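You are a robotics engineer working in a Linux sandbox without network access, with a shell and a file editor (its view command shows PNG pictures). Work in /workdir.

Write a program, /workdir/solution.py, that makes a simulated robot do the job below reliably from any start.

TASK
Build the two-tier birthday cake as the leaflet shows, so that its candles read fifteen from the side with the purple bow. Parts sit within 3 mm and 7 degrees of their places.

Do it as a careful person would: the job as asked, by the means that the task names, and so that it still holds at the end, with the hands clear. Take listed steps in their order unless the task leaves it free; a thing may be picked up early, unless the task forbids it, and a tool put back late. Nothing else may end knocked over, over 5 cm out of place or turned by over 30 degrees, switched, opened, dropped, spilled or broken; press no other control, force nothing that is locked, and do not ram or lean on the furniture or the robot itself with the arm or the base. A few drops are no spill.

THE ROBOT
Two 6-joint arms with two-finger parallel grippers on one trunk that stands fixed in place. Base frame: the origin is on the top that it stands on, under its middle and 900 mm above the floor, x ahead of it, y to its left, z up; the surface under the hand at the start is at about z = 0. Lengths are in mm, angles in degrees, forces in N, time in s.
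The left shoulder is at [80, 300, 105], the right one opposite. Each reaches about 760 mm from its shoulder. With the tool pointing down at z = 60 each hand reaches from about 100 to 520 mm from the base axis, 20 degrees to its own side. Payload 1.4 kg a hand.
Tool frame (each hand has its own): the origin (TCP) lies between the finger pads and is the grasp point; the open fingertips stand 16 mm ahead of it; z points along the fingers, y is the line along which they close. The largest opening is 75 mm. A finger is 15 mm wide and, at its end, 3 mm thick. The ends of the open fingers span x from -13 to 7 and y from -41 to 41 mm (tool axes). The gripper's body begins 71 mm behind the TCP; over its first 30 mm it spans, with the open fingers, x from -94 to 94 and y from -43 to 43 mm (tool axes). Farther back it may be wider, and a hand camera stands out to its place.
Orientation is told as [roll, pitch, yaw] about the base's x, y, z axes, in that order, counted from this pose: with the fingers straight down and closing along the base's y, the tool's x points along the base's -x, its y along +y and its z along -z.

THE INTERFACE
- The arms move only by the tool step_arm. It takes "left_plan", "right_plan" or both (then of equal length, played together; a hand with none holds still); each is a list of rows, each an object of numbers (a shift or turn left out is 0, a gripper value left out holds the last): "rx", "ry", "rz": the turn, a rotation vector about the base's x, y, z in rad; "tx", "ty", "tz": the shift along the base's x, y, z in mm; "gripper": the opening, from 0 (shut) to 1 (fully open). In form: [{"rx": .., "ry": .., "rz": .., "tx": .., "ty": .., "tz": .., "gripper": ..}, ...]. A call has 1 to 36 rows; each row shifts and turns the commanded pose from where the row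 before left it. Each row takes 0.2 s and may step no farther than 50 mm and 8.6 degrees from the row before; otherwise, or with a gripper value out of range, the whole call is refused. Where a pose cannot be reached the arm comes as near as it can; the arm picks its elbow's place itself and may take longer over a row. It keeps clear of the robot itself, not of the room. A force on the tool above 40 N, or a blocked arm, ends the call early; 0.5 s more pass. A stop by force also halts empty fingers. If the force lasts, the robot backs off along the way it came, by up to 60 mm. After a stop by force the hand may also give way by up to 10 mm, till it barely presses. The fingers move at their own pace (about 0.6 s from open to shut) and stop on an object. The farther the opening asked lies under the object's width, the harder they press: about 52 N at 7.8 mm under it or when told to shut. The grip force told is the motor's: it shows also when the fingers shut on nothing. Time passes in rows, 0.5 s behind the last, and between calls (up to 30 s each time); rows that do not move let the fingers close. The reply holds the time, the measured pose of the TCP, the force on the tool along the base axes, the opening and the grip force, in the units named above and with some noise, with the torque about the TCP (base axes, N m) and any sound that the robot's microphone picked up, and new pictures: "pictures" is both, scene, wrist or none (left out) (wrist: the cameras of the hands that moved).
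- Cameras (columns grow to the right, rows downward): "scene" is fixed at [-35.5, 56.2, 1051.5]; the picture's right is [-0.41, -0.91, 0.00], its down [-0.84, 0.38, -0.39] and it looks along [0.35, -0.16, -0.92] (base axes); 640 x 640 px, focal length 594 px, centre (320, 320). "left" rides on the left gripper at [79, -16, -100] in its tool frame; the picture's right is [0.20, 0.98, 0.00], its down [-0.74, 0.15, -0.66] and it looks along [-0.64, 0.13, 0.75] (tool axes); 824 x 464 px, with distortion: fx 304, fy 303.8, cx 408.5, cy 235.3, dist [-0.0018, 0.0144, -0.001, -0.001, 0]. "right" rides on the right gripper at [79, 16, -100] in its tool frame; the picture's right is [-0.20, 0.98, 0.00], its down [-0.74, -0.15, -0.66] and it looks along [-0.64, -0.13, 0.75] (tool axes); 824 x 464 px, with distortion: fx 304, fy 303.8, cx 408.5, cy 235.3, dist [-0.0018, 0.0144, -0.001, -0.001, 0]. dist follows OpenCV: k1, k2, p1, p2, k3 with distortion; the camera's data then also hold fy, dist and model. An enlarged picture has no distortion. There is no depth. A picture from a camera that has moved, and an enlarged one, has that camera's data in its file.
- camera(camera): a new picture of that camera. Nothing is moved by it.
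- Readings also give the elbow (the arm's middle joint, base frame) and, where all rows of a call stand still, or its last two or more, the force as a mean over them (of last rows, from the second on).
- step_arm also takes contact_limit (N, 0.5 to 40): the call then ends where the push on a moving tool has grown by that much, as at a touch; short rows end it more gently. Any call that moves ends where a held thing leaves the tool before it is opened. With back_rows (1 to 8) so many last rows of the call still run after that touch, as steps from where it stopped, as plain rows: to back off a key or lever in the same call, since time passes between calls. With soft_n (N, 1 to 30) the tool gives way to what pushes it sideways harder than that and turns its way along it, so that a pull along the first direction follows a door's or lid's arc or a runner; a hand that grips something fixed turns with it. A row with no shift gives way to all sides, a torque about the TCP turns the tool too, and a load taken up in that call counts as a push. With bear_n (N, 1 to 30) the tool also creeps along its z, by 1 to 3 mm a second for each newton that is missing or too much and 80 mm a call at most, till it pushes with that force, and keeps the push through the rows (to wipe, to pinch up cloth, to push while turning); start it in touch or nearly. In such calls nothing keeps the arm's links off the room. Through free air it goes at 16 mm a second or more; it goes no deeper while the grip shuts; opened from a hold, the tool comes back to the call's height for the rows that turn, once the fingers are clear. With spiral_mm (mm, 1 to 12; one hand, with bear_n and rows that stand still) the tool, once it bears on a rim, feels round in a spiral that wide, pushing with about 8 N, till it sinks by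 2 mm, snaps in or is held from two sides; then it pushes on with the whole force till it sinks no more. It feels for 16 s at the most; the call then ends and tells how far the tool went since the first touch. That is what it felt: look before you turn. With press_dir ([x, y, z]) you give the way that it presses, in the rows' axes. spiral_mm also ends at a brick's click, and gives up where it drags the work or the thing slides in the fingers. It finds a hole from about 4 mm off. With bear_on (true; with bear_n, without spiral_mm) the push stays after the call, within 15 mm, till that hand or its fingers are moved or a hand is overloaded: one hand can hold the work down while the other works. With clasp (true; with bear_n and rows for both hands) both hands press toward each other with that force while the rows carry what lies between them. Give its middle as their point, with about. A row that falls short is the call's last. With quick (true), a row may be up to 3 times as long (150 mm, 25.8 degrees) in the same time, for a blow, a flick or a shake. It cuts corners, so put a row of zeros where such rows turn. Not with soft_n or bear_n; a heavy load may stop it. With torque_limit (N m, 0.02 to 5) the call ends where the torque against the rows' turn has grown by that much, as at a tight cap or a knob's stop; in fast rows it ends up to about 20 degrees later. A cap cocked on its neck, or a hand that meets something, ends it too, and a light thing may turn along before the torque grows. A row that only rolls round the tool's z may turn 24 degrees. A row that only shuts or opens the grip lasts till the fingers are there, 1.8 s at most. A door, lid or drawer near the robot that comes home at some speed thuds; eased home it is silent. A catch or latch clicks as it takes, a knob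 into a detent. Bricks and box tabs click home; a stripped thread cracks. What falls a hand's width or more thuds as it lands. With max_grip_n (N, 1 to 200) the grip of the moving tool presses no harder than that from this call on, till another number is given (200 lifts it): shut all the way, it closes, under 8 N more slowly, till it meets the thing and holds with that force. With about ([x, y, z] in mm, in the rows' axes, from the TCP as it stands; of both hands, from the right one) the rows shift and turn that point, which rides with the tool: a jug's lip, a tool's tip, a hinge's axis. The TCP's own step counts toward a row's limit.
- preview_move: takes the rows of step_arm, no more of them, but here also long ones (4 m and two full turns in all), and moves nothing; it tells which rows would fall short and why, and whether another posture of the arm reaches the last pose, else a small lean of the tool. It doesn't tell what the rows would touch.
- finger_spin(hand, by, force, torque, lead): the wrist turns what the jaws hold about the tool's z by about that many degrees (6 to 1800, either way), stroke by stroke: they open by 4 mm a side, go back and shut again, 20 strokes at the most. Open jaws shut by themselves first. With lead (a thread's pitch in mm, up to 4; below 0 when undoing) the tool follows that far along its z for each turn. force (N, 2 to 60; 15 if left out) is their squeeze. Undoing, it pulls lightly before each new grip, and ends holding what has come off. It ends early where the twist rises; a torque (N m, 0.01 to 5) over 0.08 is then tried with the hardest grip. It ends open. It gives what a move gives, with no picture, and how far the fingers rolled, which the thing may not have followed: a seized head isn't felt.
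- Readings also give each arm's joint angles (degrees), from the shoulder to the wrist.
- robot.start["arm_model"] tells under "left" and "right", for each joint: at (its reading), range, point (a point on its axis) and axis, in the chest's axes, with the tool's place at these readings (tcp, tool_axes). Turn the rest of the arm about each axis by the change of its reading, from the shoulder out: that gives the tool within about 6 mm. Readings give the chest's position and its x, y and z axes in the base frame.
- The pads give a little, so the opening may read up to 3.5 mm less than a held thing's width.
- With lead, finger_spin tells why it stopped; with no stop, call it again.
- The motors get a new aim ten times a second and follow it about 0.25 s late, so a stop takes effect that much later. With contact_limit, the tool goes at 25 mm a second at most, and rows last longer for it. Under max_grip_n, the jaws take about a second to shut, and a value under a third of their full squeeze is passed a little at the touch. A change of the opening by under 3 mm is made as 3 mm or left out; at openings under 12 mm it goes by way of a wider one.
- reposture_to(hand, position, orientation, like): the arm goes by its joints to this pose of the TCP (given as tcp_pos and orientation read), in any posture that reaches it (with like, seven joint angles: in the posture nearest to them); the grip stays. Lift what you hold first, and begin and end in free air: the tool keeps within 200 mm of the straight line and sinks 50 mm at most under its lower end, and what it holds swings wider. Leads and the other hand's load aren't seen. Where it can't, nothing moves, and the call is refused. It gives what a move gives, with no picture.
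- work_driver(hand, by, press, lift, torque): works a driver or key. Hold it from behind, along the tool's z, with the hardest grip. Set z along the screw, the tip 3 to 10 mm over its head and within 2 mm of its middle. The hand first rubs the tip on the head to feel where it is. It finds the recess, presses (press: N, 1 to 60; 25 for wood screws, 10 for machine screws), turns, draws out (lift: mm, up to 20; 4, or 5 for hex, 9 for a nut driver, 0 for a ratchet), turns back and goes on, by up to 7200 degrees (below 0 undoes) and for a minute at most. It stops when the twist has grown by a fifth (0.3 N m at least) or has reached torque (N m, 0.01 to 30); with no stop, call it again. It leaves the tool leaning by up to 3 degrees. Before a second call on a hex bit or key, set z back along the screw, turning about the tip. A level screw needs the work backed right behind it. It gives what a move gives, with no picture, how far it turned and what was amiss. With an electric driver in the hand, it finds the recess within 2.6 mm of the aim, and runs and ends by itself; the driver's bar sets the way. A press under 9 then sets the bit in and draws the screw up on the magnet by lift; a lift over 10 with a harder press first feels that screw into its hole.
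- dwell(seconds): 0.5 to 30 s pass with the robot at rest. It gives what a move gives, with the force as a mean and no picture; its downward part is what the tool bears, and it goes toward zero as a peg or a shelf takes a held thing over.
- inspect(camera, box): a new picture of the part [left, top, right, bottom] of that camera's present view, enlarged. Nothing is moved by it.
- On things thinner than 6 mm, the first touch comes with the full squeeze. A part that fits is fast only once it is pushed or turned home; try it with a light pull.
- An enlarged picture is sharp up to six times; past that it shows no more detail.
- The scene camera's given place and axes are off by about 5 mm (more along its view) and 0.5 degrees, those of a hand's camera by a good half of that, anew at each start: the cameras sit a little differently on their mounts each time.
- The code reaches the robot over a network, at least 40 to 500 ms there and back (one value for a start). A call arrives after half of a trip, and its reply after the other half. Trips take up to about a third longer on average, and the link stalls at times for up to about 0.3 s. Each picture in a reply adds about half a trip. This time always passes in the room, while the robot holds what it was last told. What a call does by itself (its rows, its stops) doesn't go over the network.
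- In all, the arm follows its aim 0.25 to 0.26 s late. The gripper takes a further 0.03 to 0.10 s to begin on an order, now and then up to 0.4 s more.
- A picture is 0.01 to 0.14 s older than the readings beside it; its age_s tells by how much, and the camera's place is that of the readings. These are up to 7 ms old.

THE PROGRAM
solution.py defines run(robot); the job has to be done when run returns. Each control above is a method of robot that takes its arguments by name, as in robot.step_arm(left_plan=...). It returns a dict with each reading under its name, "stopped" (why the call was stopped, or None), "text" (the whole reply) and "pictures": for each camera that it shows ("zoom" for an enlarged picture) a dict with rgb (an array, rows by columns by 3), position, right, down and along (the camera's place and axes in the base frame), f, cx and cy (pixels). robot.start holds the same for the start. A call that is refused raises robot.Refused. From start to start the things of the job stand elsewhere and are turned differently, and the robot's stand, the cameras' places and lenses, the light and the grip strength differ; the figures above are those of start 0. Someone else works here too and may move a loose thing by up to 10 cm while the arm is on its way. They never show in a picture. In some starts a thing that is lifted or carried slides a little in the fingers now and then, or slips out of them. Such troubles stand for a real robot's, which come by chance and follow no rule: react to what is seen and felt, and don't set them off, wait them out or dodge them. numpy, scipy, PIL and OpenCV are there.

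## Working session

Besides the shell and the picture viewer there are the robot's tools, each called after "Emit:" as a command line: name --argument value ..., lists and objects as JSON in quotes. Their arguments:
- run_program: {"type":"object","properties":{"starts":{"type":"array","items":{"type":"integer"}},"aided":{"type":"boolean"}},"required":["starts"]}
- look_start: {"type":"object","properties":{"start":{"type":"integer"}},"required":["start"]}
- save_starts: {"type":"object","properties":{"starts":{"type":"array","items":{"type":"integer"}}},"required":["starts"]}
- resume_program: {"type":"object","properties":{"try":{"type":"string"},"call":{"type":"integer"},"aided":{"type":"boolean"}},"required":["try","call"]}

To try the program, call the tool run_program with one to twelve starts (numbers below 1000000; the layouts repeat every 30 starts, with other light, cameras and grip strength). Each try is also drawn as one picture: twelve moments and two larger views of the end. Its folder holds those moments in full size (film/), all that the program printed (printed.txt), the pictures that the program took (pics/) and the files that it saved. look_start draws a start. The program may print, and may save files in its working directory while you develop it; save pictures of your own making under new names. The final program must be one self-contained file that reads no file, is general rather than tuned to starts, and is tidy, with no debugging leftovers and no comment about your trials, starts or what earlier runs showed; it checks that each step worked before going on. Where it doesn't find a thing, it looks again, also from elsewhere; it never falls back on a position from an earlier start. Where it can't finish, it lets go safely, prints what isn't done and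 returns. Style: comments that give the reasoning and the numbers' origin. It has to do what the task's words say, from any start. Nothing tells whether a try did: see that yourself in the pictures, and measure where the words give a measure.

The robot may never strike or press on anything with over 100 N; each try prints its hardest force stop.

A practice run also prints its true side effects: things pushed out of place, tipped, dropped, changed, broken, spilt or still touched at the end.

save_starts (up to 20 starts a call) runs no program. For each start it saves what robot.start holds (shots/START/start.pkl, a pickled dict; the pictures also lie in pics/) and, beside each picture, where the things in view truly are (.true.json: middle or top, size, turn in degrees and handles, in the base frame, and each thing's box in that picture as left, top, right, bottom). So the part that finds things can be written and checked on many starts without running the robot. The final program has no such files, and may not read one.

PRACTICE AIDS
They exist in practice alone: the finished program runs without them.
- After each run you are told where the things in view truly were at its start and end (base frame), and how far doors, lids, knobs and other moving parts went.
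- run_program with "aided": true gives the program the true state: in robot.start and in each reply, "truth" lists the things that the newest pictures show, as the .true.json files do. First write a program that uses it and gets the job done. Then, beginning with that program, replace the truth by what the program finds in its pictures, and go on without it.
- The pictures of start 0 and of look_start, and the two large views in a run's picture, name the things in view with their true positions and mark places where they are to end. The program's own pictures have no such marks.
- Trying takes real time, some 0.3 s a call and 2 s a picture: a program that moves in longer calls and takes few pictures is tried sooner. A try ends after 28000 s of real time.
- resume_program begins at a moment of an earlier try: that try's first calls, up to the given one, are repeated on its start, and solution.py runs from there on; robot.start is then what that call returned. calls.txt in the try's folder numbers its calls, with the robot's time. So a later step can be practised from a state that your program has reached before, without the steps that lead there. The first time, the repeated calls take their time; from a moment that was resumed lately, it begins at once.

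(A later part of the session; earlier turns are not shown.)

```bash
cd /workdir; cat src/f_move.py src/g_look.py
```

```text
# ---------------------------------------------------------------- moving

class Setback(Exception):
    """A step did not work. What follows is to look again and plan anew."""


class Astray(Setback):
    """A thing is not where or how it was thought to be."""

    def __init__(self, thing, message):
        super().__init__(message)
        self.thing = thing


# Measured by comparing aims with readings: a joint yields by SAG for each N m that its motor does
# not expect, and stays put till its aim is ahead by FRICTION and 18 % of what its load would yield.
SAG = np.array([0.7, 0.7, 0.7, 1.8, 5.7, 5.7]) * DEG
FRICTION = np.array([0.35, 0.25, 0.28, 0.65, 0.6, 0.66]) * DEG
JOINT_SETS = [list(s) for n in (1, 2, 3, 6) for s in itertools.combinations(range(6), n)]


def tool_reading(reply, hand):
    R = Rotation.from_euler("xyz", reply[hand + "_orientation"], degrees=True).as_matrix()
    return pose(reply[hand + "_tcp_pos"], R @ TOOL_DOWN)


def steps_of(poses):
    """The shifts and turns, in the base's axes, that lead from each pose to the next."""
    turns = Rotation.from_matrix(poses[1:, :3, :3] @ poses[:-1, :3, :3].transpose(0, 2, 1)).as_rotvec()
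    return np.hstack([np.diff(poses[:, :3, 3], axis=0), turns])


def rows_of(steps):
    return [dict(zip(("tx", "ty", "tz", "rx", "ry", "rz"), map(float, step))) for step in steps]


def rows_needed(steps):
    """In rows of 47 mm and 8.2 degrees: a little under the interface's limits."""
    return np.maximum(np.linalg.norm(steps[:, :3], axis=1) / 47, np.linalg.norm(steps[:, 3:], axis=1) / (8.2 * DEG))


class Arm:
    """One arm: it turns wanted joint readings into rows, and makes up for the joints' friction."""

    def __init__(self, rig, hand):
        self.rig, self.hand, self.aim = rig, hand, tool_reading(rig.robot.start, hand)
        self.lead, self.travel, self.bias, self.squeeze = np.zeros(6), np.zeros(6), np.zeros(6), 0.0

    @property
    def load(self):
        return sum(MASS[t.shape] for t in self.rig.world.things if t.hand == self.hand)

    @property
    def state(self):
        return self.rig.world.arms[self.hand]

    @property
    def tool(self):
        return self.rig.world.tool(self.hand)

    def send(self, steps, width=None, **options):
        for first in range(0, len(steps), 36):
            rows = rows_of(steps[first:first + 36])
            if width is not None:
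                rows[0]["gripper"] = float(np.clip(width / 75, 0, 1))
            reply = self.rig.robot.step_arm(**{self.hand + "_plan": rows}, **options)
            self.rig.read(reply)
            if reply["stopped"] or "out of reach" in reply["text"]:
                self.take_bearings(reply)
                raise Setback(f"the {self.hand} arm stopped: {reply['stopped'] or 'out of reach'}")

    def take_bearings(self, reply):
        """After a stop the aim is the measured pose. After a shortfall it has to be made so."""
        self.aim, self.lead, self.bias = tool_reading(reply, self.hand), np.zeros(6), np.zeros(6)
        if not reply["stopped"]:
            self.rig.world.shunned[self.hand].append(self.state.q)
            with contextlib.suppress(self.rig.robot.Refused):
                self.rig.read(self.rig.robot.reposture_to(
                    hand=self.hand, position=reply[self.hand + "_tcp_pos"], orientation=reply[self.hand + "_orientation"],
                    like=reply[self.hand + "_joint angles"]))

    def follow(self, path, width=None, rest=1):
        """Goes through readings, a row for each, with each joint's aim ahead by its friction."""
        aims, before = [], self.state.q
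        for q in path:
            self.lead = np.clip(self.lead + (q - before) / (0.1 * DEG), -1, 1)
            self.travel = np.clip(self.travel + (q - before) / (0.5 * DEG), -1, 1)
            weight = weight_torques(q, self.load)
            friction = FRICTION + 0.18 * SAG * np.abs(weight) + self.bias
            aim = q + friction * self.lead - SAG * (weight - 0.96 * weight_torques(q, 0))
            aims.append(np.clip(aim, JOINT_MIN + DEG, JOINT_MAX - DEG))
            before = q
        poses = np.concatenate([self.aim[None], forward(self.hand, np.array(aims))])
        steps = steps_of(poses)
        parts = np.maximum(np.ceil(rows_needed(steps)), 1).astype(int)
        self.aim = poses[-1]
        self.send(np.vstack([np.repeat(steps / parts[:, None], parts, axis=0), np.zeros((rest, 6))]), width)

    def path_along(self, legs, pace=1.0):
        """A route's readings row by row, easing into and out of each leg so that no corner is cut."""
        path = []
        for leg in legs:
            count = max(1.5 * rows_needed(steps_of(forward(self.hand, leg))).max() * (len(leg) - 1),
                        np.abs(leg[-1] - leg[0]).max() / (8 * DEG))
            u = np.linspace(0, 1, int(count / pace) + 3)[1:]
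            at = (u - 0.5 * np.sin(2 * np.pi * u) / (2 * np.pi)) * (len(leg) - 1)
            path.append(np.array([np.interp(at, range(len(leg)), joint) for joint in leg.T]).T)
        return np.vstack(path)

    def may_follow(self, path):
        """Asks the robot, which has its own idea of how near an arm may come to the rest of it."""
        path = path[np.linspace(0, len(path) - 1, min(len(path), 36)).astype(int)]
        rows = rows_of(steps_of(np.concatenate([self.aim[None], forward(self.hand, path)])))
        try:
            short = re.search(r"fall short: row (\d+)", self.rig.robot.preview_move(**{self.hand + "_plan": rows})["text"])
        except self.rig.robot.Refused:
            return True
        if short:
            self.rig.world.shunned[self.hand].append(path[int(short[1]) - 1])
        return not short

    def readings_for(self, tool):
        """The readings at a nearby pose of the tool, with the play that the way there takes up."""
        world, q = self.rig.world, self.state.q
        for _ in range(2):
            q = world.readings_for(self.hand, tool, self.load,
                                   np.clip(self.travel + (q - self.state.q) / (0.5 * DEG), -1, 1), 1)
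        return q

    def slide(self, goal, width=None, step=9.0, rest=1):
        """Takes the tool straight to a pose, `step` mm a row."""
        start = self.tool
        twist = to_twist(inv(start) @ goal)
        count = int(max(np.linalg.norm(twist[:3]), 200 * np.linalg.norm(twist[3:])) / step) + 1
        self.follow(self.readings_for(start @ from_twist(np.linspace(0, 1, count + 1)[1:, None] * twist)), width, rest=rest)

    def shift_joints(self, change):
        """Moves some joints a little. The others are eased off their friction, so that they stay."""
        wanted, moved = self.state.q + change, change != 0
        self.lead = np.where(moved, np.sign(change), 0.3 * self.lead)
        self.follow([wanted])
        return (wanted - self.state.q) * np.sign(change)

    def effects(self, point):
        """6 x 6: how each joint shifts a point of the tool and turns the tool, in the base's axes."""
        return joint_twists(self.hand, self.rig.world.true_joints(self.hand, self.state), pose(apply(self.tool, point[None])[0]))

    def settle(self, goal, point, weights, within, tries):
        """Corrects the tool's pose till the weighted miss of a point on it is `within` of its goal.

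        A joint that is moved lands some 0.2 degrees off, so the fewest that will do are moved.
        """
        for left in range(tries, -1, -1):
            miss = weights @ steps_of(np.array([self.tool @ pose(point), goal @ pose(point)]))[0]
            if np.linalg.norm(miss) < within or not left:
                return np.linalg.norm(miss)
            J, changes = weights @ self.effects(point), np.zeros((len(JOINT_SETS), 6))
            for change, joints in zip(changes, JOINT_SETS):
                change[joints] = np.linalg.solve(J[:, joints].T @ J[:, joints] + 100 * np.eye(len(joints)), J[:, joints].T @ miss)
            expected = ((changes @ J.T - miss) ** 2).sum(1) + (0.12 * DEG) ** 2 * (changes != 0) @ (J ** 2).sum(0)
            short = self.shift_joints(changes[expected.argmin()])
            self.bias = np.clip(self.bias + 0.5 * short, -0.4 * DEG, 0.5 * DEG)

    def poke(self, goal, tip, lever, within):
        """Takes a held part's tip 6 mm past its goal at a hole's mouth, from 4 mm above.

        Only the shoulder makes that stroke, so that the other joints' friction keeps the aim
        true; its arc is allowed for. lever: how far from the tip a turn's error tells.
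        """
        arc = self.effects(tip)[:3, 1]
        weights = np.diag([1, 1, 0.3, lever, lever, lever])
        weights[:2, 2] = -arc[:2] / arc[2]
        self.settle(shifted(goal, 4 * arc / arc[2]), tip, weights, within, 8)
        above = apply(self.tool, tip[None])[0, 2] - apply(goal, tip[None])[0, 2]
        self.shift_joints(np.eye(6)[1] * -(above + 6) / arc[2])

    def open_to(self, width):
        self.send(np.zeros((2, 6)), width)

    def shut(self, gently):
        """Grips. The small cake needs 4.5 N on its dowel, which is then 10 mm thick, and is dented from 7 N on.

        The limit on the force is passed at the touch, so the fingers come from close by, slowly, and
        are sent no farther than the cake bears. They then hold with two thirds of the last limit.
        """
        if not gently:
            return self.send(np.zeros((6, 6)), 0, max_grip_n=25)
        self.open_to(15.5)
        for width, limit in ((8.7, 7), (None, 9.5)):
            self.send(np.zeros((2, 6)), width, max_grip_n=limit)
            self.rig.read(self.rig.robot.dwell(seconds=2.5))

    def holds(self):
        return self.state.width > 0.8 and self.squeeze > 1.5


class Rig:
    """Both arms with their cameras, and the filter that they feed."""

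    def __init__(self, robot):
        self.robot, self.arms = robot, {}
        self.world = World({hand: ArmState(inverse(hand, tool_reading(robot.start, hand)), np.zeros(6),
                                           robot.start[hand + "_gripper_width"]) for hand in HANDS})
        self.arms = {hand: Arm(self, hand) for hand in HANDS}
        self.views = [View(hand, robot.start["pictures"][hand], self.world.arms) for hand in HANDS]

    def read(self, reply):
        for hand, arm in self.arms.items():
            arm.squeeze = reply[hand + "_finger_force"]
            self.world.arm_moved(hand, ArmState(inverse(hand, tool_reading(reply, hand)), arm.travel,
                                                reply[hand + "_gripper_width"], arm.load))

    def picture(self, hand):
        # A row that stands still lets the arm come to rest, and gives readings along with the picture.
        reply = self.robot.step_arm(**{hand + "_plan": [{"tx": 0}]}, pictures="wrist")
        self.read(reply)
        self.views = self.views[-35:] + [View(hand, reply["pictures"][hand], self.world.arms)]
        return self.views[-1]

    def space(self, hand, extra=()):
        other = OTHER[hand]
        return Space(self.world, hand, others=[self.world.arm_solids(other, self.world.arms[other]), *extra])

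    def go(self, hand, q, width=None, extra=(), ask=True):
        """Takes an arm to readings q by a clear route. With `ask`, the other arm makes way if need be."""
        arm = self.arms[hand]
        level = any(t.hand == hand and t.shape is SMALL_CAKE for t in self.world.things)
        wide, alone = max(arm.state.width, width or 0), Space(self.world, hand, others=list(extra))
        start = np.clip(arm.state.q, USEFUL_MIN + 2.5 * DEG, JOINT_MAX - 2.5 * DEG)
        for attempt in range(4):
            if ask and (attempt or self.space(hand, extra).gap(q[None], wide)[0] < alone.gap(q[None], wide, MARGIN)[0] - 2):
                self.make_way(OTHER[hand], [*extra, self.world.arm_solids(hand, ArmState(q, 0, wide))], extra)
            space = self.space(hand, extra)
            legs = (level_route(space, wide, *self.world.chain_at(hand, np.array([start, q]), space.load)[0]) if level
                    else route(space, wide, start, q))
            if legs is not None and arm.may_follow(path := arm.path_along(legs, 0.5 if level else 1)):
                arm.bias = np.zeros(6)
                return arm.follow(path, width)
            if legs is None and (attempt or not ask):
                break
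        self.world.shunned[hand] += [q] * ask
        raise Setback(f"no clear route for the {hand} arm")

    def make_way(self, hand, clear_of=(), extra=()):
        """Parks an empty hand, farther out if the first place is too near to these solids."""
        state = self.world.arms[hand]
        park = PARKS[hand][Space(self.world, hand, others=list(clear_of)).gap(PARKS[hand], state.width, 50).argmax()]
        if not any(t.hand == hand for t in self.world.things) and np.abs(state.q - park).max() > 5 * DEG:
            self.go(hand, park, extra=extra, ask=False)

    def stand_back(self):
        """Parks both hands. One may be in the other's way, so each has two goes."""
        for hand in HANDS * 2:
            with contextlib.suppress(Setback):
                self.make_way(hand)
# ---------------------------------------------------------------- looking

# Postures (degrees) that show the table from many sides and with all joints well turned, so that
# the arms' errors can be told apart. They and the ways between them keep the hand above the
# height of the cakes, and away from the far side, where tall things stand.
SURVEY = {
    "right": [(26, -2, 106, 78, -65, 22), (43, 8, 80, 74, -19, 98), (14, -31, 110, 75, -52, 100), (-5, -48, 120, 78, -48, 61),
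              (34, -37, 99, 76, 26, -49), (-9, -42, 79, 72, 39, -110), (-48, -5, 77, 72, -3, -109), (-10, -16, 83, 79, 54, -56)],
    "left": [(-33, -46, 122, 79, 73, -42), (-34, -39, 82, 80, 56, -96), (-10, -13, 92, 81, 31, -88), (-16, -14, 67, 60, 5, -106),
             (21, 14, 48, 77, 5, -111), (-38, 14, 65, 79, -14, 6), (-40, -6, 61, 78, -32, 71), (-21, -20, 53, 68, 20, 110),
             (-10, 8, 74, 80, -46, 94), (13, 1, 91, 75, -42, 100), (3, -26, 91, 79, -59, 55)]}
PARTS = [*CANDLES.values(), *2 * list(ROSES.values()), *4 * [PILLAR], CROWN]
UNSEEN = Solids.of(box((150, 760), (-700, 700), (0, 112)))      # where parts may stand that are not yet found
FITS, FITS_WELL = 0.45, 0.6      # shares of an outline found: true poses reach the first, wrong ones seldom the second
ASTRAY = 135         # how far from its last place a part is sought first: it may have been moved by 100 mm


class Lookout:
    """Takes the pictures that keep the world's model true."""

    def __init__(self, rig):
        self.rig, self.world = rig, rig.world
        self.cake, self.ghosts = None, []

    def look(self, hand, *things):
        """Takes a picture and learns from it. Gives the share of each thing's outline found; nan if out of sight."""
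        view = self.rig.picture(hand)
        for landmark in [self.cake, *self.world.named(*BOARDS.values())]:
            if landmark not in things:
                self.world.measure(view, landmark, need=0.65)
        fits = [self.world.measure(view, thing, need=FITS) for thing in things]
        return [np.nan if lines is None else lines.share for lines in fits]

    def view_from(self, hand, points, seen_from=(), extra=(), without=(), **options):
        """Moves a hand's camera to where it sees the points; tells whether it got there."""
        if any(t.hand == hand for t in self.world.things):
            return False
        other = self.world.arm_solids(OTHER[hand], self.world.arms[OTHER[hand]])
        blockers = Solids.join(self.world.solids(without) + [other] + [s for s in extra if s is not UNSEEN])
        for q in viewpoint(self.rig.space(hand, extra), points, seen_from, blockers=blockers, **options)[:3]:
            with contextlib.suppress(Setback):
                self.rig.go(hand, q, 10, extra, ask=False)
                return True
        return False

    def survey(self):
        """Finds the big things and the arms' errors, then the bow and the parts."""
        def visit(hand, q, width=2):
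            arm = self.rig.arms[hand]
            # A posture that is not quite reached gives as good a view.
            with contextlib.suppress(Setback):
                arm.follow(arm.path_along([np.linspace(arm.state.q, q, 60)]), width)

        for hand in HANDS:
            # The fingers stay open on the way up: a part may be standing between them.
            visit(hand, HOME, None)
            self.rig.picture(hand)
            visit(hand, PARKS[hand][0])
        for attempt in range(2):
            for hand, postures in SURVEY.items():
                visit(hand, HOME)
                # A second round raises the shoulder, which gives other views and only more clearance.
                for q in np.array(postures) * DEG - np.array([0, 8, 0, 0, 0, 0]) * DEG * attempt:
                    visit(hand, q)
                    self.rig.picture(hand)
                visit(hand, HOME)
                visit(hand, PARKS[hand][0])
            self.cake = find_landmarks(self.world, self.rig.views)
            if self.cake:
                break
        else:
            raise Setback("the large cake is not to be seen")
        find_bottle(self.world, self.rig.views)
        find_small_cake(self.world, self.rig.views, (100, -620, 0), (520, 200, 24))
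        self.find_bow()
        self.cover((110, -620), (400, -100), 3)
        self.cover((150, -50), (690, 500), 3)
        self.find_missing(*TABLE)

    def cover(self, low, high, most, distance=(260, 400)):
        """Takes pictures of those places in a box that fewer than four views show, `most` at most."""
        points = np.stack(np.meshgrid(np.arange(low[0], high[0], 25), np.arange(low[1], high[1], 25), 24.0), -1).reshape(-1, 3)
        points[np.linalg.norm(points[:, :2] - self.cake.T[:2, 3], axis=1) < 100, 2] += BIG_TOP - 10
        points = points[Solids.join(self.world.solids() + [ROOM]).gap(points, 0) > 8]
        near = np.linalg.norm(points[:, None] - points, axis=-1) < 130
        eyes, seen, lack = [], [], np.full(len(points), 4.0)

        def count(view):
            camera = self.world.camera(view)
            eyes.append(camera[:3, 3])
            seen.append(view.shows(view.pixels(apply(inv(camera), points))) & ~self.world.blockers(view).hide(eyes[-1], points))
            np.maximum(lack - seen[-1], 0, out=lack)

        for view in self.rig.views:
            count(view)
        for _ in range(most):
            if (near @ lack ** 2).max(initial=0) < 30:
                return
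            which = near[(near @ lack ** 2).argmax()] & (lack > 0)
            before = [eye for eye, shown in zip(eyes, seen) if shown[which].mean() > 0.5]
            for hand in HANDS[::1 if points[which, 1].mean() > -60 else -1]:
                self.rig.make_way(OTHER[hand], extra=[UNSEEN])
                if self.view_from(hand, points[which], before, [UNSEEN], distance=distance, rise=(35, 80)):
                    self.look(hand)
                    count(self.rig.views[-1])
                    which &= ~seen[-1]
                    break
            # What stays hidden must not use up all the pictures.
            lack[which] = np.maximum(lack[which] - 1, 0)

    def find_bow(self):
        """Turns the large cake's frame so that its x axis points at the bow."""
        for attempt in range(7):
            shares, seen = bow_shares(self.world, self.rig.views, self.cake)
            open_ = (shares > 0.05) | (seen < 0.6)
            if shares.max() > 0.4 or open_.sum() == 1:
                side = shares.argmax() if shares.max() > 0.4 else open_.argmax()
                self.world.reset(self.cake, self.cake.T @ pose(R=rot(2, side * np.pi / 2)), (0.7, 0.7, 0.2, 0.1, 0.1, 0.4))
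                return
            # Of the sides that may have it, the one nearest to the robot is the easiest to see.
            sides = [self.cake.T @ pose(R=rot(2, k * np.pi / 2)) for k in np.flatnonzero(open_ | ~open_.any())]
            side = sorted(sides, key=lambda T: T[0, 0])[attempt // 2 % len(sides)]
            hand = "left" if side[1, 0] > -0.5 else "right"
            if self.view_from(hand, apply(side, BOW * (1.03, 1.03, 1)), extra=[UNSEEN], facing=side[:3, 0], rise=(30, 65)):
                self.look(hand)
        raise Setback("the bow is not to be seen")

    def find_missing(self, low, high):
        """Looks in the present views for all parts that the model lacks, within a box."""
        if not self.world.named(SMALL_CAKE):
            find_small_cake(self.world, self.rig.views, (*low[:2], 0), (*high[:2], 24 if high[2] < 120 else 144))
        wanted = [shape for shape in dict.fromkeys(PARTS) for _ in range(PARTS.count(shape) - len(self.world.named(shape)))]
        likely = np.array([t.T[:3, :3] for t in self.world.named(BOARDS["right"], SMALL_CAKE)] or [np.eye(3)])
        return find_parts(self.world, self.rig.views, wanted, low, high, likely, self.ghosts) if wanted else []

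    def seek(self, thing):
        """Forgets where a part was, and looks for it round there from several sides."""
        middle = (self.world.where(thing) @ thing.shape.middle)[:3, 3]
        self.rig.stand_back()
        self.world.remove(thing)
        self.rig.views = []
        low, high = np.maximum(middle - ASTRAY, TABLE[0]), np.minimum(middle + ASTRAY, TABLE[1])
        low[2], high[2] = TABLE[0][2], 260 if np.linalg.norm(middle[:2] - self.cake.T[:2, 3]) < 150 else TABLE[1][2]
        self.cover(low, high, 6, (190, 320))
        found = self.find_missing(low, high)
        for part in found:
            part.enough = FITS
        if not any(part.shape is thing.shape for part in found):
            self.ghosts.append(middle)
            self.seek_everywhere()

    def seek_everywhere(self):
        self.rig.stand_back()
        self.rig.views = []
        self.cover(*TABLE, 22)
        self.find_missing(TABLE[0], (*TABLE[1][:2], 112))

    def gauge(self, thing, hands, spread_, *bases):
        """Measures how a held part sits in the fingers, with these hands' cameras."""
        world, views = self.world, []
        if not self.rig.arms[thing.hand].holds():
            raise Setback(f"the {thing.shape.name} has slipped out")
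        for hand in hands:
            self.look(hand, *bases)
            views.append(self.rig.views[-1])
        if thing.shape is SMALL_CAKE:
            # The whole cake narrows by as much as its 12 mm dowel does between the fingers.
            thing.looks = SMALL_CAKE.squeezed(thing.T[1, :3], min(world.arms[thing.hand].width / 12 + 0.02, 1))
        world.loosen(thing, spread_)
        fits = [(view, world.fit(view, thing)) for view in views]
        shares = [lines.share for _, lines in fits if lines is not None]
        if shares and np.mean(shares) >= FITS_WELL:
            for view in views:
                world.measure(view, thing, need=FITS)
            return True
        # It may have slid, or swung about the line along which the fingers close.
        held, tries = thing.T, []
        for swing in (0, 20, -20, 45, -45, 70, -70):
            world.reset(thing, pose(R=rot(1, swing * DEG)) @ held, (3.5, 9))
            fits = line_up(world, views, thing)[1]
            if fits:
                tries.append((np.mean([lines.share for _, lines in fits]) - 0.1 * (swing != 0), thing.T, fits))
        share, T, fits = max(tries, key=lambda t: t[0], default=(0, held, []))
        world.reset(thing, T if share >= FITS else held, (2, 5))
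        for view, lines in fits * int(share >= FITS):
            world.measure(view, thing, lines.T, FITS)
        return share >= FITS
```

```bash
cd /workdir; cat src/e_plan.py src/e_take.py
```

```text
# ---------------------------------------------------------------- clearance and routes

def finger_spheres():
    sections, rows = np.array(FINGER_SECTIONS[::-1], float), [(-80, 12, -53, 13)]
    for z in (14.7, 9, 2, -7, -17, -29, -48):
        x0, x1, thick = (np.interp(z, sections[:, 0], sections[:, k]) for k in (1, 2, 3))
        count = int(np.ceil((x1 - x0 - thick) / max(thick, 7))) + 1
        rows += [(x, thick / 2, z, thick / 2) for x in np.linspace(x0 + thick / 2, x1 - thick / 2, count)]
    return np.array(rows)


# Spheres are rows (x, y, z, radius). Those away from the fingertips are drawn some mm too large.
FINGER_SPHERES = finger_spheres()
BODY_SPHERES = {hand: np.array([(x, y, -70, 20) for x in (-80, -56, -32, -9) for y in (-31, 0, 31)]
                               + [(-44, 0, z, 36) for z in (-105, -140, -175)] + [(87, -18 * s, -111, 27)]
                               + [(x, -7 * s, -113, 18) for x in (5, 30, 55)], float) for hand, s in SIDE.items()}
ALONG_LINKS = np.array([np.interp(np.r_[0.4:1:4j, 1.2:2:5j, 2.5, 3], range(4), row) for row in np.eye(4)]).T
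LINK_RADIUS = 48

# The robot's mast and the arms' feet, and the back of the table, which is crowded with the kitchen's things.
ROOM = Solids.of([Piece(np.vstack([circle(65, 0, 15), circle(65, 630, -87, -13)]))]
                 + [p for x, y, _ in BASE.values() for p in box((x - 38, x + 38), (y - 102, y + 102), (0, 58))]
                 + box((735, 1200), (-900, 900), (0, 450)) + box((530, 735), (-900, -200), (0, 170)))
MARGIN = 20          # in free moves: the arm trails its path by up to a degree, 9 mm at the hand
GRAZE = -1.5         # the least gap of all: the spheres stand out of the true fingers by about that
TRAVEL_COST = np.array([1.0, 1.0, 0.8, 0.6, 0.5, 0.4])
USEFUL_MIN = JOINT_MIN + np.array([0, 0, 10, 0, 0, 0]) * DEG      # an elbow that is nearly straight cannot be steered
HOME = np.array([0, -10, 75, 75, 0, 0]) * DEG
PARKS = {hand: np.array([(35 * s, -30, 80, 75, 0, 0), (75 * s, 0, 65, 80, 0, 0)]) * DEG for hand, s in SIDE.items()}


def hand_spheres(hand, tool, width):
    """The middles (..., n, 3) and the radii of a gripper's spheres; width may be an array too."""
    local = np.vstack([FINGER_SPHERES, FINGER_SPHERES * (1, -1, 1, 1), BODY_SPHERES[hand]])
    side = np.repeat([0.5, -0.5, 0], [len(FINGER_SPHERES)] * 2 + [len(BODY_SPHERES[hand])])
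    return apply(tool, local[:, :3] + (np.asarray(width)[..., None] * side)[..., None] * (0, 1, 0)), local[:, 3]


def joint_room(q):
    """How far the nearest joint is from its limit."""
    return np.minimum(q - USEFUL_MIN, JOINT_MAX - q).min(-1)


class Space:
    """What one arm, with what it holds, has to keep clear of."""

    def __init__(self, world, hand, without=(), others=None):
        """others: the solids of the other arm, if it is not to be taken as it stands."""
        self.world, self.hand = world, hand
        held = [t for t in world.things if t.hand == hand]
        self.load = sum(MASS[t.shape] for t in held)
        self.held = np.vstack([np.zeros((0, 3))] + [apply(t.T, t.shape.skin) for t in held if t not in without])
        if others is None:
            others = [world.arm_solids(OTHER[hand], world.arms[OTHER[hand]])]
        self.solids = Solids.join([ROOM] + world.solids(list(without) + held) + others)

    def joints(self, tool):
        return self.world.readings_for(self.hand, tool, self.load)

    def gap(self, q, width, far=MARGIN + 5.0):
        """The least gap at readings q (n, 6); minus infinity where a joint is at its limit."""
        gaps, inside = np.full(len(q), -np.inf), joint_room(q) > 2 * DEG
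        if not inside.any():
            return gaps
        tool, points = self.world.chain_at(self.hand, q[inside], self.load)
        middles, radii = hand_spheres(self.hand, tool, np.broadcast_to(width, len(q))[inside])
        middles, radii = np.hstack([middles, apply(tool, self.held)]), np.r_[radii, np.ones(len(self.held))]
        # The hand against the arm's own foot and upper arm.
        own = np.hstack([points[:, :1] * (1, 1, 0.3), points[:, :1], (ALONG_LINKS @ points)[:, :3]])
        near = np.linalg.norm(middles[:, ::2, None] - own[:, None], axis=-1) - radii[::2, None] - LINK_RADIUS
        middles, radii = np.hstack([middles, ALONG_LINKS @ points]), np.r_[radii, np.full(len(ALONG_LINKS), LINK_RADIUS)]
        gaps[inside] = np.minimum(np.minimum(self.solids.gap(middles, radii, far), middles[..., 2] - radii).min(1),
                                  near.min((1, 2)))
        # A posture at which a move has failed counts as an obstacle some 8 degrees wide.
        for failed in self.world.shunned[self.hand]:
            gaps = np.minimum(gaps, 100 * (np.linalg.norm((q - failed) * TRAVEL_COST, axis=1) - 8 * DEG))
        return gaps


def route(space, width, start, goal, joints=lambda q: q, weights=TRAVEL_COST, lift=None):
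    """Clear straight legs between two states; None if there are none.

    The states are joint readings, unless `joints` makes readings of them. A tree of paths grows
    from each end, at random and toward the state `lift`, till a leg joins the two.
    """
    rng, ends = space.world.rng, np.array([start, goal])
    lift = np.r_[(start[0] + goal[0]) / 2, HOME[1:]] if lift is None else lift
    tight = np.minimum(space.gap(joints(ends), width), MARGIN)
    if tight[1] < GRAZE:
        return None
    tight[0] = max(tight[0], -30)

    def length(a, b):
        return np.linalg.norm((a - b) * weights, axis=-1)

    def reached(a, b, count):
        """For legs from states a to states b: which of `count` states along each are reached."""
        states = np.linspace(a, b, count + 1)[1:].reshape(-1, len(start))
        # Near its ends a route may be as tight as they are.
        need = np.minimum(margin, (tight - 2 + 50 * length(states[:, None], ends)).min(1))
        return np.minimum.accumulate((space.gap(joints(states), width) > need).reshape(count, -1))

    def first_clear(a, b):
        return next((k for k in np.flatnonzero(reached(a, b, 6)[-1])
                     if reached(a[k], b[k], int(length(a[k], b[k]) / 0.04) + 1).all()), None)

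    def grow(tree, tips, count=30):
        size = rng.uniform(0.15, 1, (count, 1))
        aims = start + (goal - start) * np.clip(rng.uniform(-0.5, 1.5, (count, 1)), 0, 1)
        aims += (lift - aims) * size * rng.uniform(0, 1, aims.shape) + 0.2 * size * rng.standard_normal(aims.shape) / weights
        stems = length(aims[:, None], tips).argmin(1)
        # Half of the shoots go any way from anywhere: that is what leads out of a narrow place.
        stems[::2] = rng.integers(len(tips), size=count // 2)
        aims[::2] = tips[stems[::2]] + rng.standard_normal(aims[::2].shape) / weights
        shoots = (aims - tips[stems]) * (0.4 / length(aims, tips[stems]))[:, None]
        shares = reached(tips[stems], tips[stems] + shoots, 10).mean(0)
        tree += [tree[k] + [tips[k] + share * shoot] for k, shoot, share in zip(stems, shoots, shares) if share > 0.15]

    trees = [[start]], [[goal]]
    # Where the full margin leaves no way, half of it has to do.
    for margin in np.clip(np.linspace(1.3, 0.3, 24), 0.5, 1) * MARGIN:
        tips = [np.array([path[-1] for path in tree]) for tree in trees]
        apart = length(tips[0][:, None], tips[1])
        i, j = np.unravel_index(np.argsort(apart * rng.uniform(1, 2, apart.shape), axis=None)[:40], apart.shape)
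        if (k := first_clear(tips[0][i], tips[1][j])) is not None:
            path, legs = np.array(trees[0][i[k]] + trees[1][j[k]][::-1]), []
            while len(path) > 1:
                skip = first_clear(path[:1].repeat(len(path) - 2, 0), path[:1:-1]) if len(path) > 2 else None
                step = 1 if skip is None else len(path) - 1 - skip
                legs.append(joints(np.linspace(path[0], path[step], 60)))
                path = path[step:]
            return legs
        for tree, ends_ in zip(trees, tips):
            grow(tree, ends_)
    return None


def level_route(space, width, start, goal):
    """A route between two tool poses that turns the held thing about the vertical alone."""
    def joints(states):
        return space.joints(pose(states[:, :3], rot(2, states[:, 3]) @ start[:3, :3]))

    turn = goal[:3, :3] @ start[:3, :3].T
    turn = np.arctan2(turn[1, 0], turn[0, 0])
    for turn in (turn, turn - 2 * np.pi * np.sign(turn)):
        a, b = np.r_[start[:3, 3], 0], np.r_[goal[:3, 3], turn]
        legs = route(space, width, a, b, joints, np.array([1 / 350] * 3 + [0.4]), np.r_[(a + b)[:2] / 2, b[2] + 30, turn / 2])
        if legs and np.abs(np.diff(np.vstack(legs), axis=0)).max() < 30 * DEG:
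            return legs
    return None


def viewpoint(space, points, seen_from=(), distance=(190, 300), rise=(20, 60), blockers=None, facing=None):
    """Readings from which the hand's camera sees most of the points, and from a new side.

    Gives a few, the best first. facing: the points' normals, if they lie on a surface.
    """
    world, hand, rng, count = space.world, space.hand, space.world.rng, 4000
    middle, high, around = points.mean(0), rng.uniform(*rise, count) * DEG, rng.uniform(0, 2 * np.pi, count)
    outward = np.c_[np.cos(high) * np.cos(around), np.cos(high) * np.sin(around), np.sin(high)]
    away = rng.uniform(*distance, count)
    # The fingers fill the picture's lower middle, so the points go into its upper half.
    R = (frame(-outward, -UP) @ rot(2, rng.normal(0, 1.0, count)) @ rot(0, -rng.uniform(5, 22, count) * DEG)
         @ rot(1, rng.uniform(-25, 25, count) * DEG))
    cameras = pose(middle + outward * away[:, None], R)
    q = space.joints(cameras @ inv(world.mount(hand)))
    cost = away / distance[0] + 0.35 * np.linalg.norm((q - world.arms[hand].q) * TRAVEL_COST, axis=1)
    for eye in seen_from:
        cost += 2 * np.abs(outward @ unit(eye - middle)) ** 3
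    usable = np.flatnonzero(joint_room(q) > 6 * DEG)
    usable = usable[np.argsort(cost[usable])[:400]]
    usable = usable[space.gap(q[usable], world.arms[hand].width) > MARGIN]
    usable = np.r_[usable[:30], rng.permutation(usable[30:])[:40]]
    own = gripper_solids(hand, world.arms[hand].width, False).at(inv(world.mount(hand)))
    for k in usable:
        eye, local = cameras[k, :3, 3], apply(inv(cameras[k]), points)
        shown = ((np.abs(local[:, :2]) < local[:, 2:] * (1.2, 0.68)).all(1) & ~own.hide(np.zeros(3), local, 2)
                 & ~(blockers or space.solids).hide(eye, points, 1))
        cost[k] += 8 * (1 - np.mean(shown * (1 if facing is None else (facing * unit(eye - points)).sum(1) > 0.25)))
    return q[usable[np.argsort(cost[usable])[:4]]]
# ---------------------------------------------------------------- grips

MASS = {SMALL_CAKE: 0.46, PILLAR: 0.02, CROWN: 0.03, **dict.fromkeys([*ROSES.values(), *CANDLES.values()], 0.01)}
# How deep a part sinks into its seat.
SINKS = {SMALL_CAKE: SMALL_PEG, PILLAR: 32, CROWN: 40,
         **dict.fromkeys(ROSES.values(), 24), **dict.fromkeys(CANDLES.values(), CANDLE_PEG)}
ALL_ROUND = np.arange(0, 360, 10)
# Where a shape is gripped: height on its axis, width there, turns about the axis, and a cost.
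STATIONS = {
    PILLAR: [(89, 24, ALL_ROUND, 0), (68, 18, ALL_ROUND, 0), (56, 18, ALL_ROUND, 0.2), (16, 14, ALL_ROUND, 1)],
    SMALL_CAKE: [(85, 12, ALL_ROUND, 0)],
    CROWN: [(52, 31, ALL_ROUND, 0.5), (62, 36, ALL_ROUND, 1), (24, 19.2, ALL_ROUND, 0), (10, 19.2, ALL_ROUND, 0.5)],
    **dict.fromkeys(ROSES.values(), [(35, 30, ALL_ROUND, 0), (10, 5.1, ALL_ROUND, 1)]),
    CANDLES["candle 1"]: [(z, 12, (90, 270), cost) for z, cost in ((30, 0.5), (42, 0), (55, 0.3))]
    + [(37, 9.4, (0, 180), 1.5), (8, 3.6, (90, 270), 2)],
    CANDLES["candle 5"]: [(z, 12, (90, 270), cost) for z, cost in ((27, 0.5), (42, 0), (57, 0.3))]
    + [(32, 27, (0, 180), 1.5), (8, 3.6, (90, 270), 2)]}
SPARE = 14           # by so much the fingers open wider than the part: twice the hand's error, on each side
LET_GO = 7           # and by so much to let go of it
BACK = 35            # the straight way in and out: the fingertips' 16 mm and the widest part's half
HANDOVER_COST = 4.0  # about that of a grip with 2 mm of room: a hand-over is one more thing that may fail


class Grips:
    """All ways to grip a shape. T[kind, spin] are the tool's poses in the shape's frame.

    Only a round shape has more than one spin: it may be put down at another than it was taken.
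    """

    def __init__(self, T, width, cost):
        self.T, self.width, self.cost = np.array(T), np.array(width, float), np.array(cost, float)

    @staticmethod
    @functools.cache
    def of(shape, bold=False):
        """bold: a rose's head is nearly a ball, so the fingers may also close on it askew."""
        rows = []
        for (height, width, spins, cost), lean, back, skew in itertools.product(
                STATIONS[shape], range(-170, 181, 10), (2, 10), (0, -20, 20, -40, 40, -60, 60)):
            if skew and not (bold and shape in ROSES.values() and width > 10 and back > 2 and 30 <= abs(lean) <= 150):
                continue
            turn = rot(2, np.array(spins) * DEG) @ rot(1, lean * DEG) @ TOOL_DOWN @ rot(2, skew * DEG)
            T = pose((0, 0, height), turn) @ pose((1.5, 0, -back))
            # The fingers must shut on this station first, and pass the rest of the shape on their way in.
            shut = shape.solids.gap(*hand_spheres("left", T[0], width)).min()
            way_in = T[0] @ pose(np.outer(range(0, -BACK, -7), UP))
            if shut > -0.8 and shape.solids.gap(*hand_spheres("left", way_in, width + SPARE)).min() > 3:
                # The small cake hangs safest where its dowel lies along the fingers.
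                cost += back / 16 + abs(skew) / 20 + (lean / 25) ** 2 * (shape is SMALL_CAKE)
                rows += [(T, width, cost)] if shape.round else [(t[None], width, cost) for t in T]
        return Grips(*zip(*rows))

    @classmethod
    def present(cls, thing, width):
        """The grip that a part is held with. The holes' play lets it go in leaning by 3 degrees."""
        spins = rot(2, ALL_ROUND * DEG if thing.shape.round else np.zeros(1))
        leans = [np.eye(3)] + [rot(2, a) @ rot(0, 3 * DEG) @ rot(2, -a) for a in np.arange(0, 360, 60) * DEG]
        return cls([pose(R=lean @ spins) @ inv(thing.T) for lean in leans], [width] * 7, [0] + [1] * 6)


def tightness(gap):
    """The cost of a gap: nothing at 12 mm, 4 at 2 mm and 10 where it grazes."""
    return np.where(gap > GRAZE, 4 * ((12 - np.clip(gap, GRAZE, 12)) / 10) ** 3, np.inf)


def stance_cost(space, tool, width, spare, rises):
    """The cost of tool poses (..., 4, 4) that are entered along the fingers and left upward, or the reverse."""
    shape, tool = tool.shape[:-2], tool.reshape(-1, 4, 4)
    width, alive, cost = np.broadcast_to(width, shape).ravel(), np.arange(len(tool)), np.full(len(tool), np.inf)
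    gap, room = np.full(len(tool), 12.0), np.full(len(tool), 14 * DEG)
    for back, rise in [(0, 0), (BACK, 0), (BACK / 2, 0)] + [(0, rise) for rise in rises]:
        q = space.joints(shifted(tool[alive] @ pose((0, 0, -back)), rise * UP))
        gap[alive] = np.minimum(gap[alive], space.gap(q, width[alive] + spare * (rise == 0), 12))
        room[alive] = np.minimum(room[alive], joint_room(q))
        alive = alive[gap[alive] > GRAZE]
    cost[alive] = (tightness(gap) + 5 * (1 - room / (14 * DEG)) ** 2)[alive]
    return cost.reshape(shape)


def lift_height(shape, T):
    """How far a part is lifted straight up: a standing one may stick in a hole as deep as its peg."""
    return 18 + SINKS[shape] * (T[2, 2] > 0.9)


def pick_costs(world, hand, thing, grips, T, without=()):
    """The cost of each grip for lifting a part from pose T, or for laying it there."""
    space, rise = Space(world, hand, [thing, *without], []), lift_height(thing.shape, T)
    return stance_cost(space, T @ grips.T, grips.width[:, None], SPARE, (rise / 2, rise)) + grips.cost[:, None]


def place_costs(world, hand, shape, grips, seat, extra=()):
    """The cost of each grip for lowering a part into its seat."""
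    space = Space(world, hand, [t for t in world.things if t.hand], list(extra))
    space.load, tool, depth = MASS[shape], seat @ grips.T, SINKS[shape]
    # A push along the fingers is steadiest, and the camera sees the peg best from the side.
    eye = unit(apply(tool, CAMERA[hand][None, :3, 3])[..., 0, :] - seat[:3, 3])
    return (stance_cost(space, tool, grips.width[:, None], LET_GO, (depth / 2 + 4, depth + 18))
            + 1.2 * (1 + tool[..., 2, 2]) + np.abs(eye[..., 2]) ** 4 + grips.cost[:, None])


def crowding(hand, tools, widths, other, width, spare):
    """The cost of a hand's grips on a part that the other hand has with the grip `other`."""
    solids = Solids.join([gripper_solids(OTHER[hand], width + wider).at(other @ pose((0, 0, -back)))
                          for wider, back in ((0, 0), (spare, 0), (spare, 20))])
    gap = np.full(tools.shape[:2], 14.0)
    for back in (0, 15, 30):
        alive = np.nonzero(gap > 2)
        spheres = hand_spheres(hand, tools[alive] @ pose((0, 0, -back)), widths[alive[0]])
        gap[alive] = np.minimum(gap[alive], solids.gap(*spheres, 14).min(-1))
    # Both arms' errors add up here, so the gap counts as 2 mm less.
    return tightness(np.where(gap > 2, gap - 2, -np.inf))


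def ways_on(world, shape, grips, seat):
    """Yields the cost of getting a part to its seat, for each hand and each kind of grip.

    At first without a hand-over, then with one more allowed each time.
    """
    costs = {hand: place_costs(world, hand, shape, grips, seat).min(1) for hand in HANDS}
    yield costs
    for _ in range(0 if shape is SMALL_CAKE else 3):
        before, costs = costs, dict(costs)
        for hand in HANDS:
            left = before[OTHER[hand]].copy()
            for _ in range(10):
                k = left.argmin()
                if left[k] == np.inf:
                    break
                shared = crowding(hand, grips.T, grips.width + LET_GO, grips.T[k, 0], grips.width[k], SPARE).min(1)
                costs[hand] = np.minimum(costs[hand], left[k] + HANDOVER_COST + shared + grips.cost)
                # Grips much like this one would tell nothing new.
                left[np.linalg.norm(apply(grips.T[:, 0], [(0, 0, 0), (0, 0, -40), (0, 30, 0)])
                                    - apply(grips.T[k, 0], [(0, 0, 0), (0, 0, -40), (0, 30, 0)]), axis=-1).max(1) < 19] = np.inf
        yield costs


class Plan:
    """The next thing to do with a part: which hand is to grip it how, and where it is to be then."""

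    def __init__(self, cost=np.inf, thing=None, hand=None, grip=None, width=None, at=None):
        self.cost, self.thing, self.hand, self.grip, self.width, self.at = cost, thing, hand, grip, width, at


def cheapest(plans):
    return min(plans, key=lambda plan: plan.cost, default=Plan())


def best_grip(thing, hand, grips, costs, at=None):
    kind, spin = np.unravel_index(costs.argmin(), costs.shape)
    return Plan(costs[kind, spin], thing, hand, grips.T[kind, spin], grips.width[kind], at)


def plan_pick(world, things, seat, bold=False):
    """The best part and grip to begin the way to a seat with.

    bold: with grips askew too, and nudging other loose parts that lie in the fingers' way.
    """
    shape, best = things[0].shape, Plan()
    grips = Grips.of(shape, bold)
    picks = {(thing, hand): pick_costs(world, hand, thing, grips, thing.T) for thing in things for hand in HANDS}
    if bold:
        light = [t for t in world.things if t.shape in MASS and t.shape is not SMALL_CAKE and t.T[2, 3] < BIG_TOP / 2]
        picks = {(thing, hand): np.minimum(costs, pick_costs(world, hand, thing, grips, thing.T, light) + 8)
                 for (thing, hand), costs in picks.items()}
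    least = min(costs.min() for costs in picks.values())
    for count, onward in enumerate(ways_on(world, shape, grips, seat)):
        best = cheapest(best_grip(thing, hand, grips, costs + onward[hand][:, None]) for (thing, hand), costs in picks.items())
        if best.cost <= least + min(costs.min() for costs in onward.values()) + (count + 1) * (HANDOVER_COST + 1):
            break
    if shape is not SMALL_CAKE:
        return best
    # The small cake is too heavy to hand over, but it fits its stand at each quarter turn.
    for quarters in (1, 2, 3):
        turned = things[0].T @ pose(R=rot(2, quarters * np.pi / 2))
        there = {hand: pick_costs(world, hand, things[0], grips, turned) for hand in HANDS}
        then = HANDOVER_COST + min((there[hand] + onward[hand][:, None]).min() for hand in HANDS)
        best = cheapest([best] + [best_grip(things[0], hand, grips, picks[things[0], hand] + there[hand] + then, turned)
                                  for hand in HANDS])
    return best


def plan_meeting(world, thing, grips, onward):
    """Where the hands best meet, and how the other one takes the part, given its costs from there on."""
    giver, taker, rng, best = thing.hand, OTHER[thing.hand], world.rng, Plan()
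    given, width = inv(thing.T), world.arms[giver].width + 2
    kinds = np.flatnonzero(np.isfinite(onward))
    costs = (crowding(taker, grips.T[kinds], grips.width[kinds] + SPARE, given, width, LET_GO)
             + onward[kinds, None] + HANDOVER_COST)
    # The hands meet over the table's middle, in one of many random poses that suit both arms.
    spaces = {hand: Space(world, hand, [thing], []) for hand in HANDS}
    meetings = pose(rng.uniform((180, -260, 110), (430, 260, 380), (6000, 3)), Rotation.random(6000, random_state=rng).as_matrix())
    q = spaces[giver].joints(meetings @ given)
    meetings = meetings[(joint_room(q) > 8 * DEG) & (Space(world, giver, others=[]).gap(q, width) > MARGIN)]
    for k in np.argsort((costs + rng.uniform(0, 0.7, costs.shape)).ravel())[:60]:
        kind, spin = kinds[k // costs.shape[1]], k % costs.shape[1]
        cost, grip, wide = costs.ravel()[k], grips.T[kind, spin], grips.width[kind]
        if cost >= best.cost:
            continue
        at = meetings[joint_room(spaces[taker].joints(meetings @ grip)) > 8 * DEG][:40]
        extra = (stance_cost(spaces[giver], at @ given, width, LET_GO, ()) + at[:, 2, 3] / 300
                 + stance_cost(spaces[taker], at @ grip, wide, SPARE, ()))
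        for i in np.argsort(extra)[:3]:
            if cost + extra[i] < best.cost:
                arm = world.arm_solids(giver, ArmState(spaces[giver].joints(at[i] @ given), 0, width))
                if Space(world, taker, [thing], [arm]).gap(spaces[taker].joints(at[i, None] @ grip), wide)[0] > 1:
                    best = Plan(cost + extra[i], thing, taker, grip, wide, at[i])
    return best


def plan_held(world, thing, seat):
    """What to do with a held part: the grip as it is to stand on the seat, or a hand-over."""
    held, grips = Grips.present(thing, world.arms[thing.hand].width + 2), Grips.of(thing.shape)
    best = best_grip(thing, thing.hand, held, place_costs(world, thing.hand, thing.shape, held, seat))
    if thing.shape is not SMALL_CAKE and best.cost > 2 * HANDOVER_COST:
        for count, onward in enumerate(ways_on(world, thing.shape, grips, seat)):
            best = cheapest([best, plan_meeting(world, thing, grips, onward[OTHER[thing.hand]])])
            if best.cost < (count + 4) * HANDOVER_COST:
                break
    return best


def resting_place(world, thing):
    """A pose just above a free spot of the table, at which the hand can let a part go; or None."""
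    hand, rng, count = thing.hand, world.rng, 600
    turns = rot(2, rng.uniform(0, 2 * np.pi, count)) @ rot(1, rng.uniform(0, 1.2, count)) @ rot(2, rng.uniform(0, 2 * np.pi, count))
    T = pose(rng.uniform((200, -450, 0), (500, 450, 0), (count, 3)), turns @ TOOL_DOWN @ thing.T[:3, :3])
    T[:, 2, 3] = 3 - apply(T, thing.shape.corners)[..., 2].min(1)
    space, middle = Space(world, hand, [thing], []), (T @ thing.shape.middle)[:, :3, 3]
    cost = (stance_cost(space, T @ inv(thing.T), world.arms[hand].width, SPARE, (20, 40)) + middle[:, 2] / 5
            + tightness(space.solids.gap(middle, thing.shape.radius + 10)))
    return T[cost.argmin()] if cost.min() < np.inf else None
```

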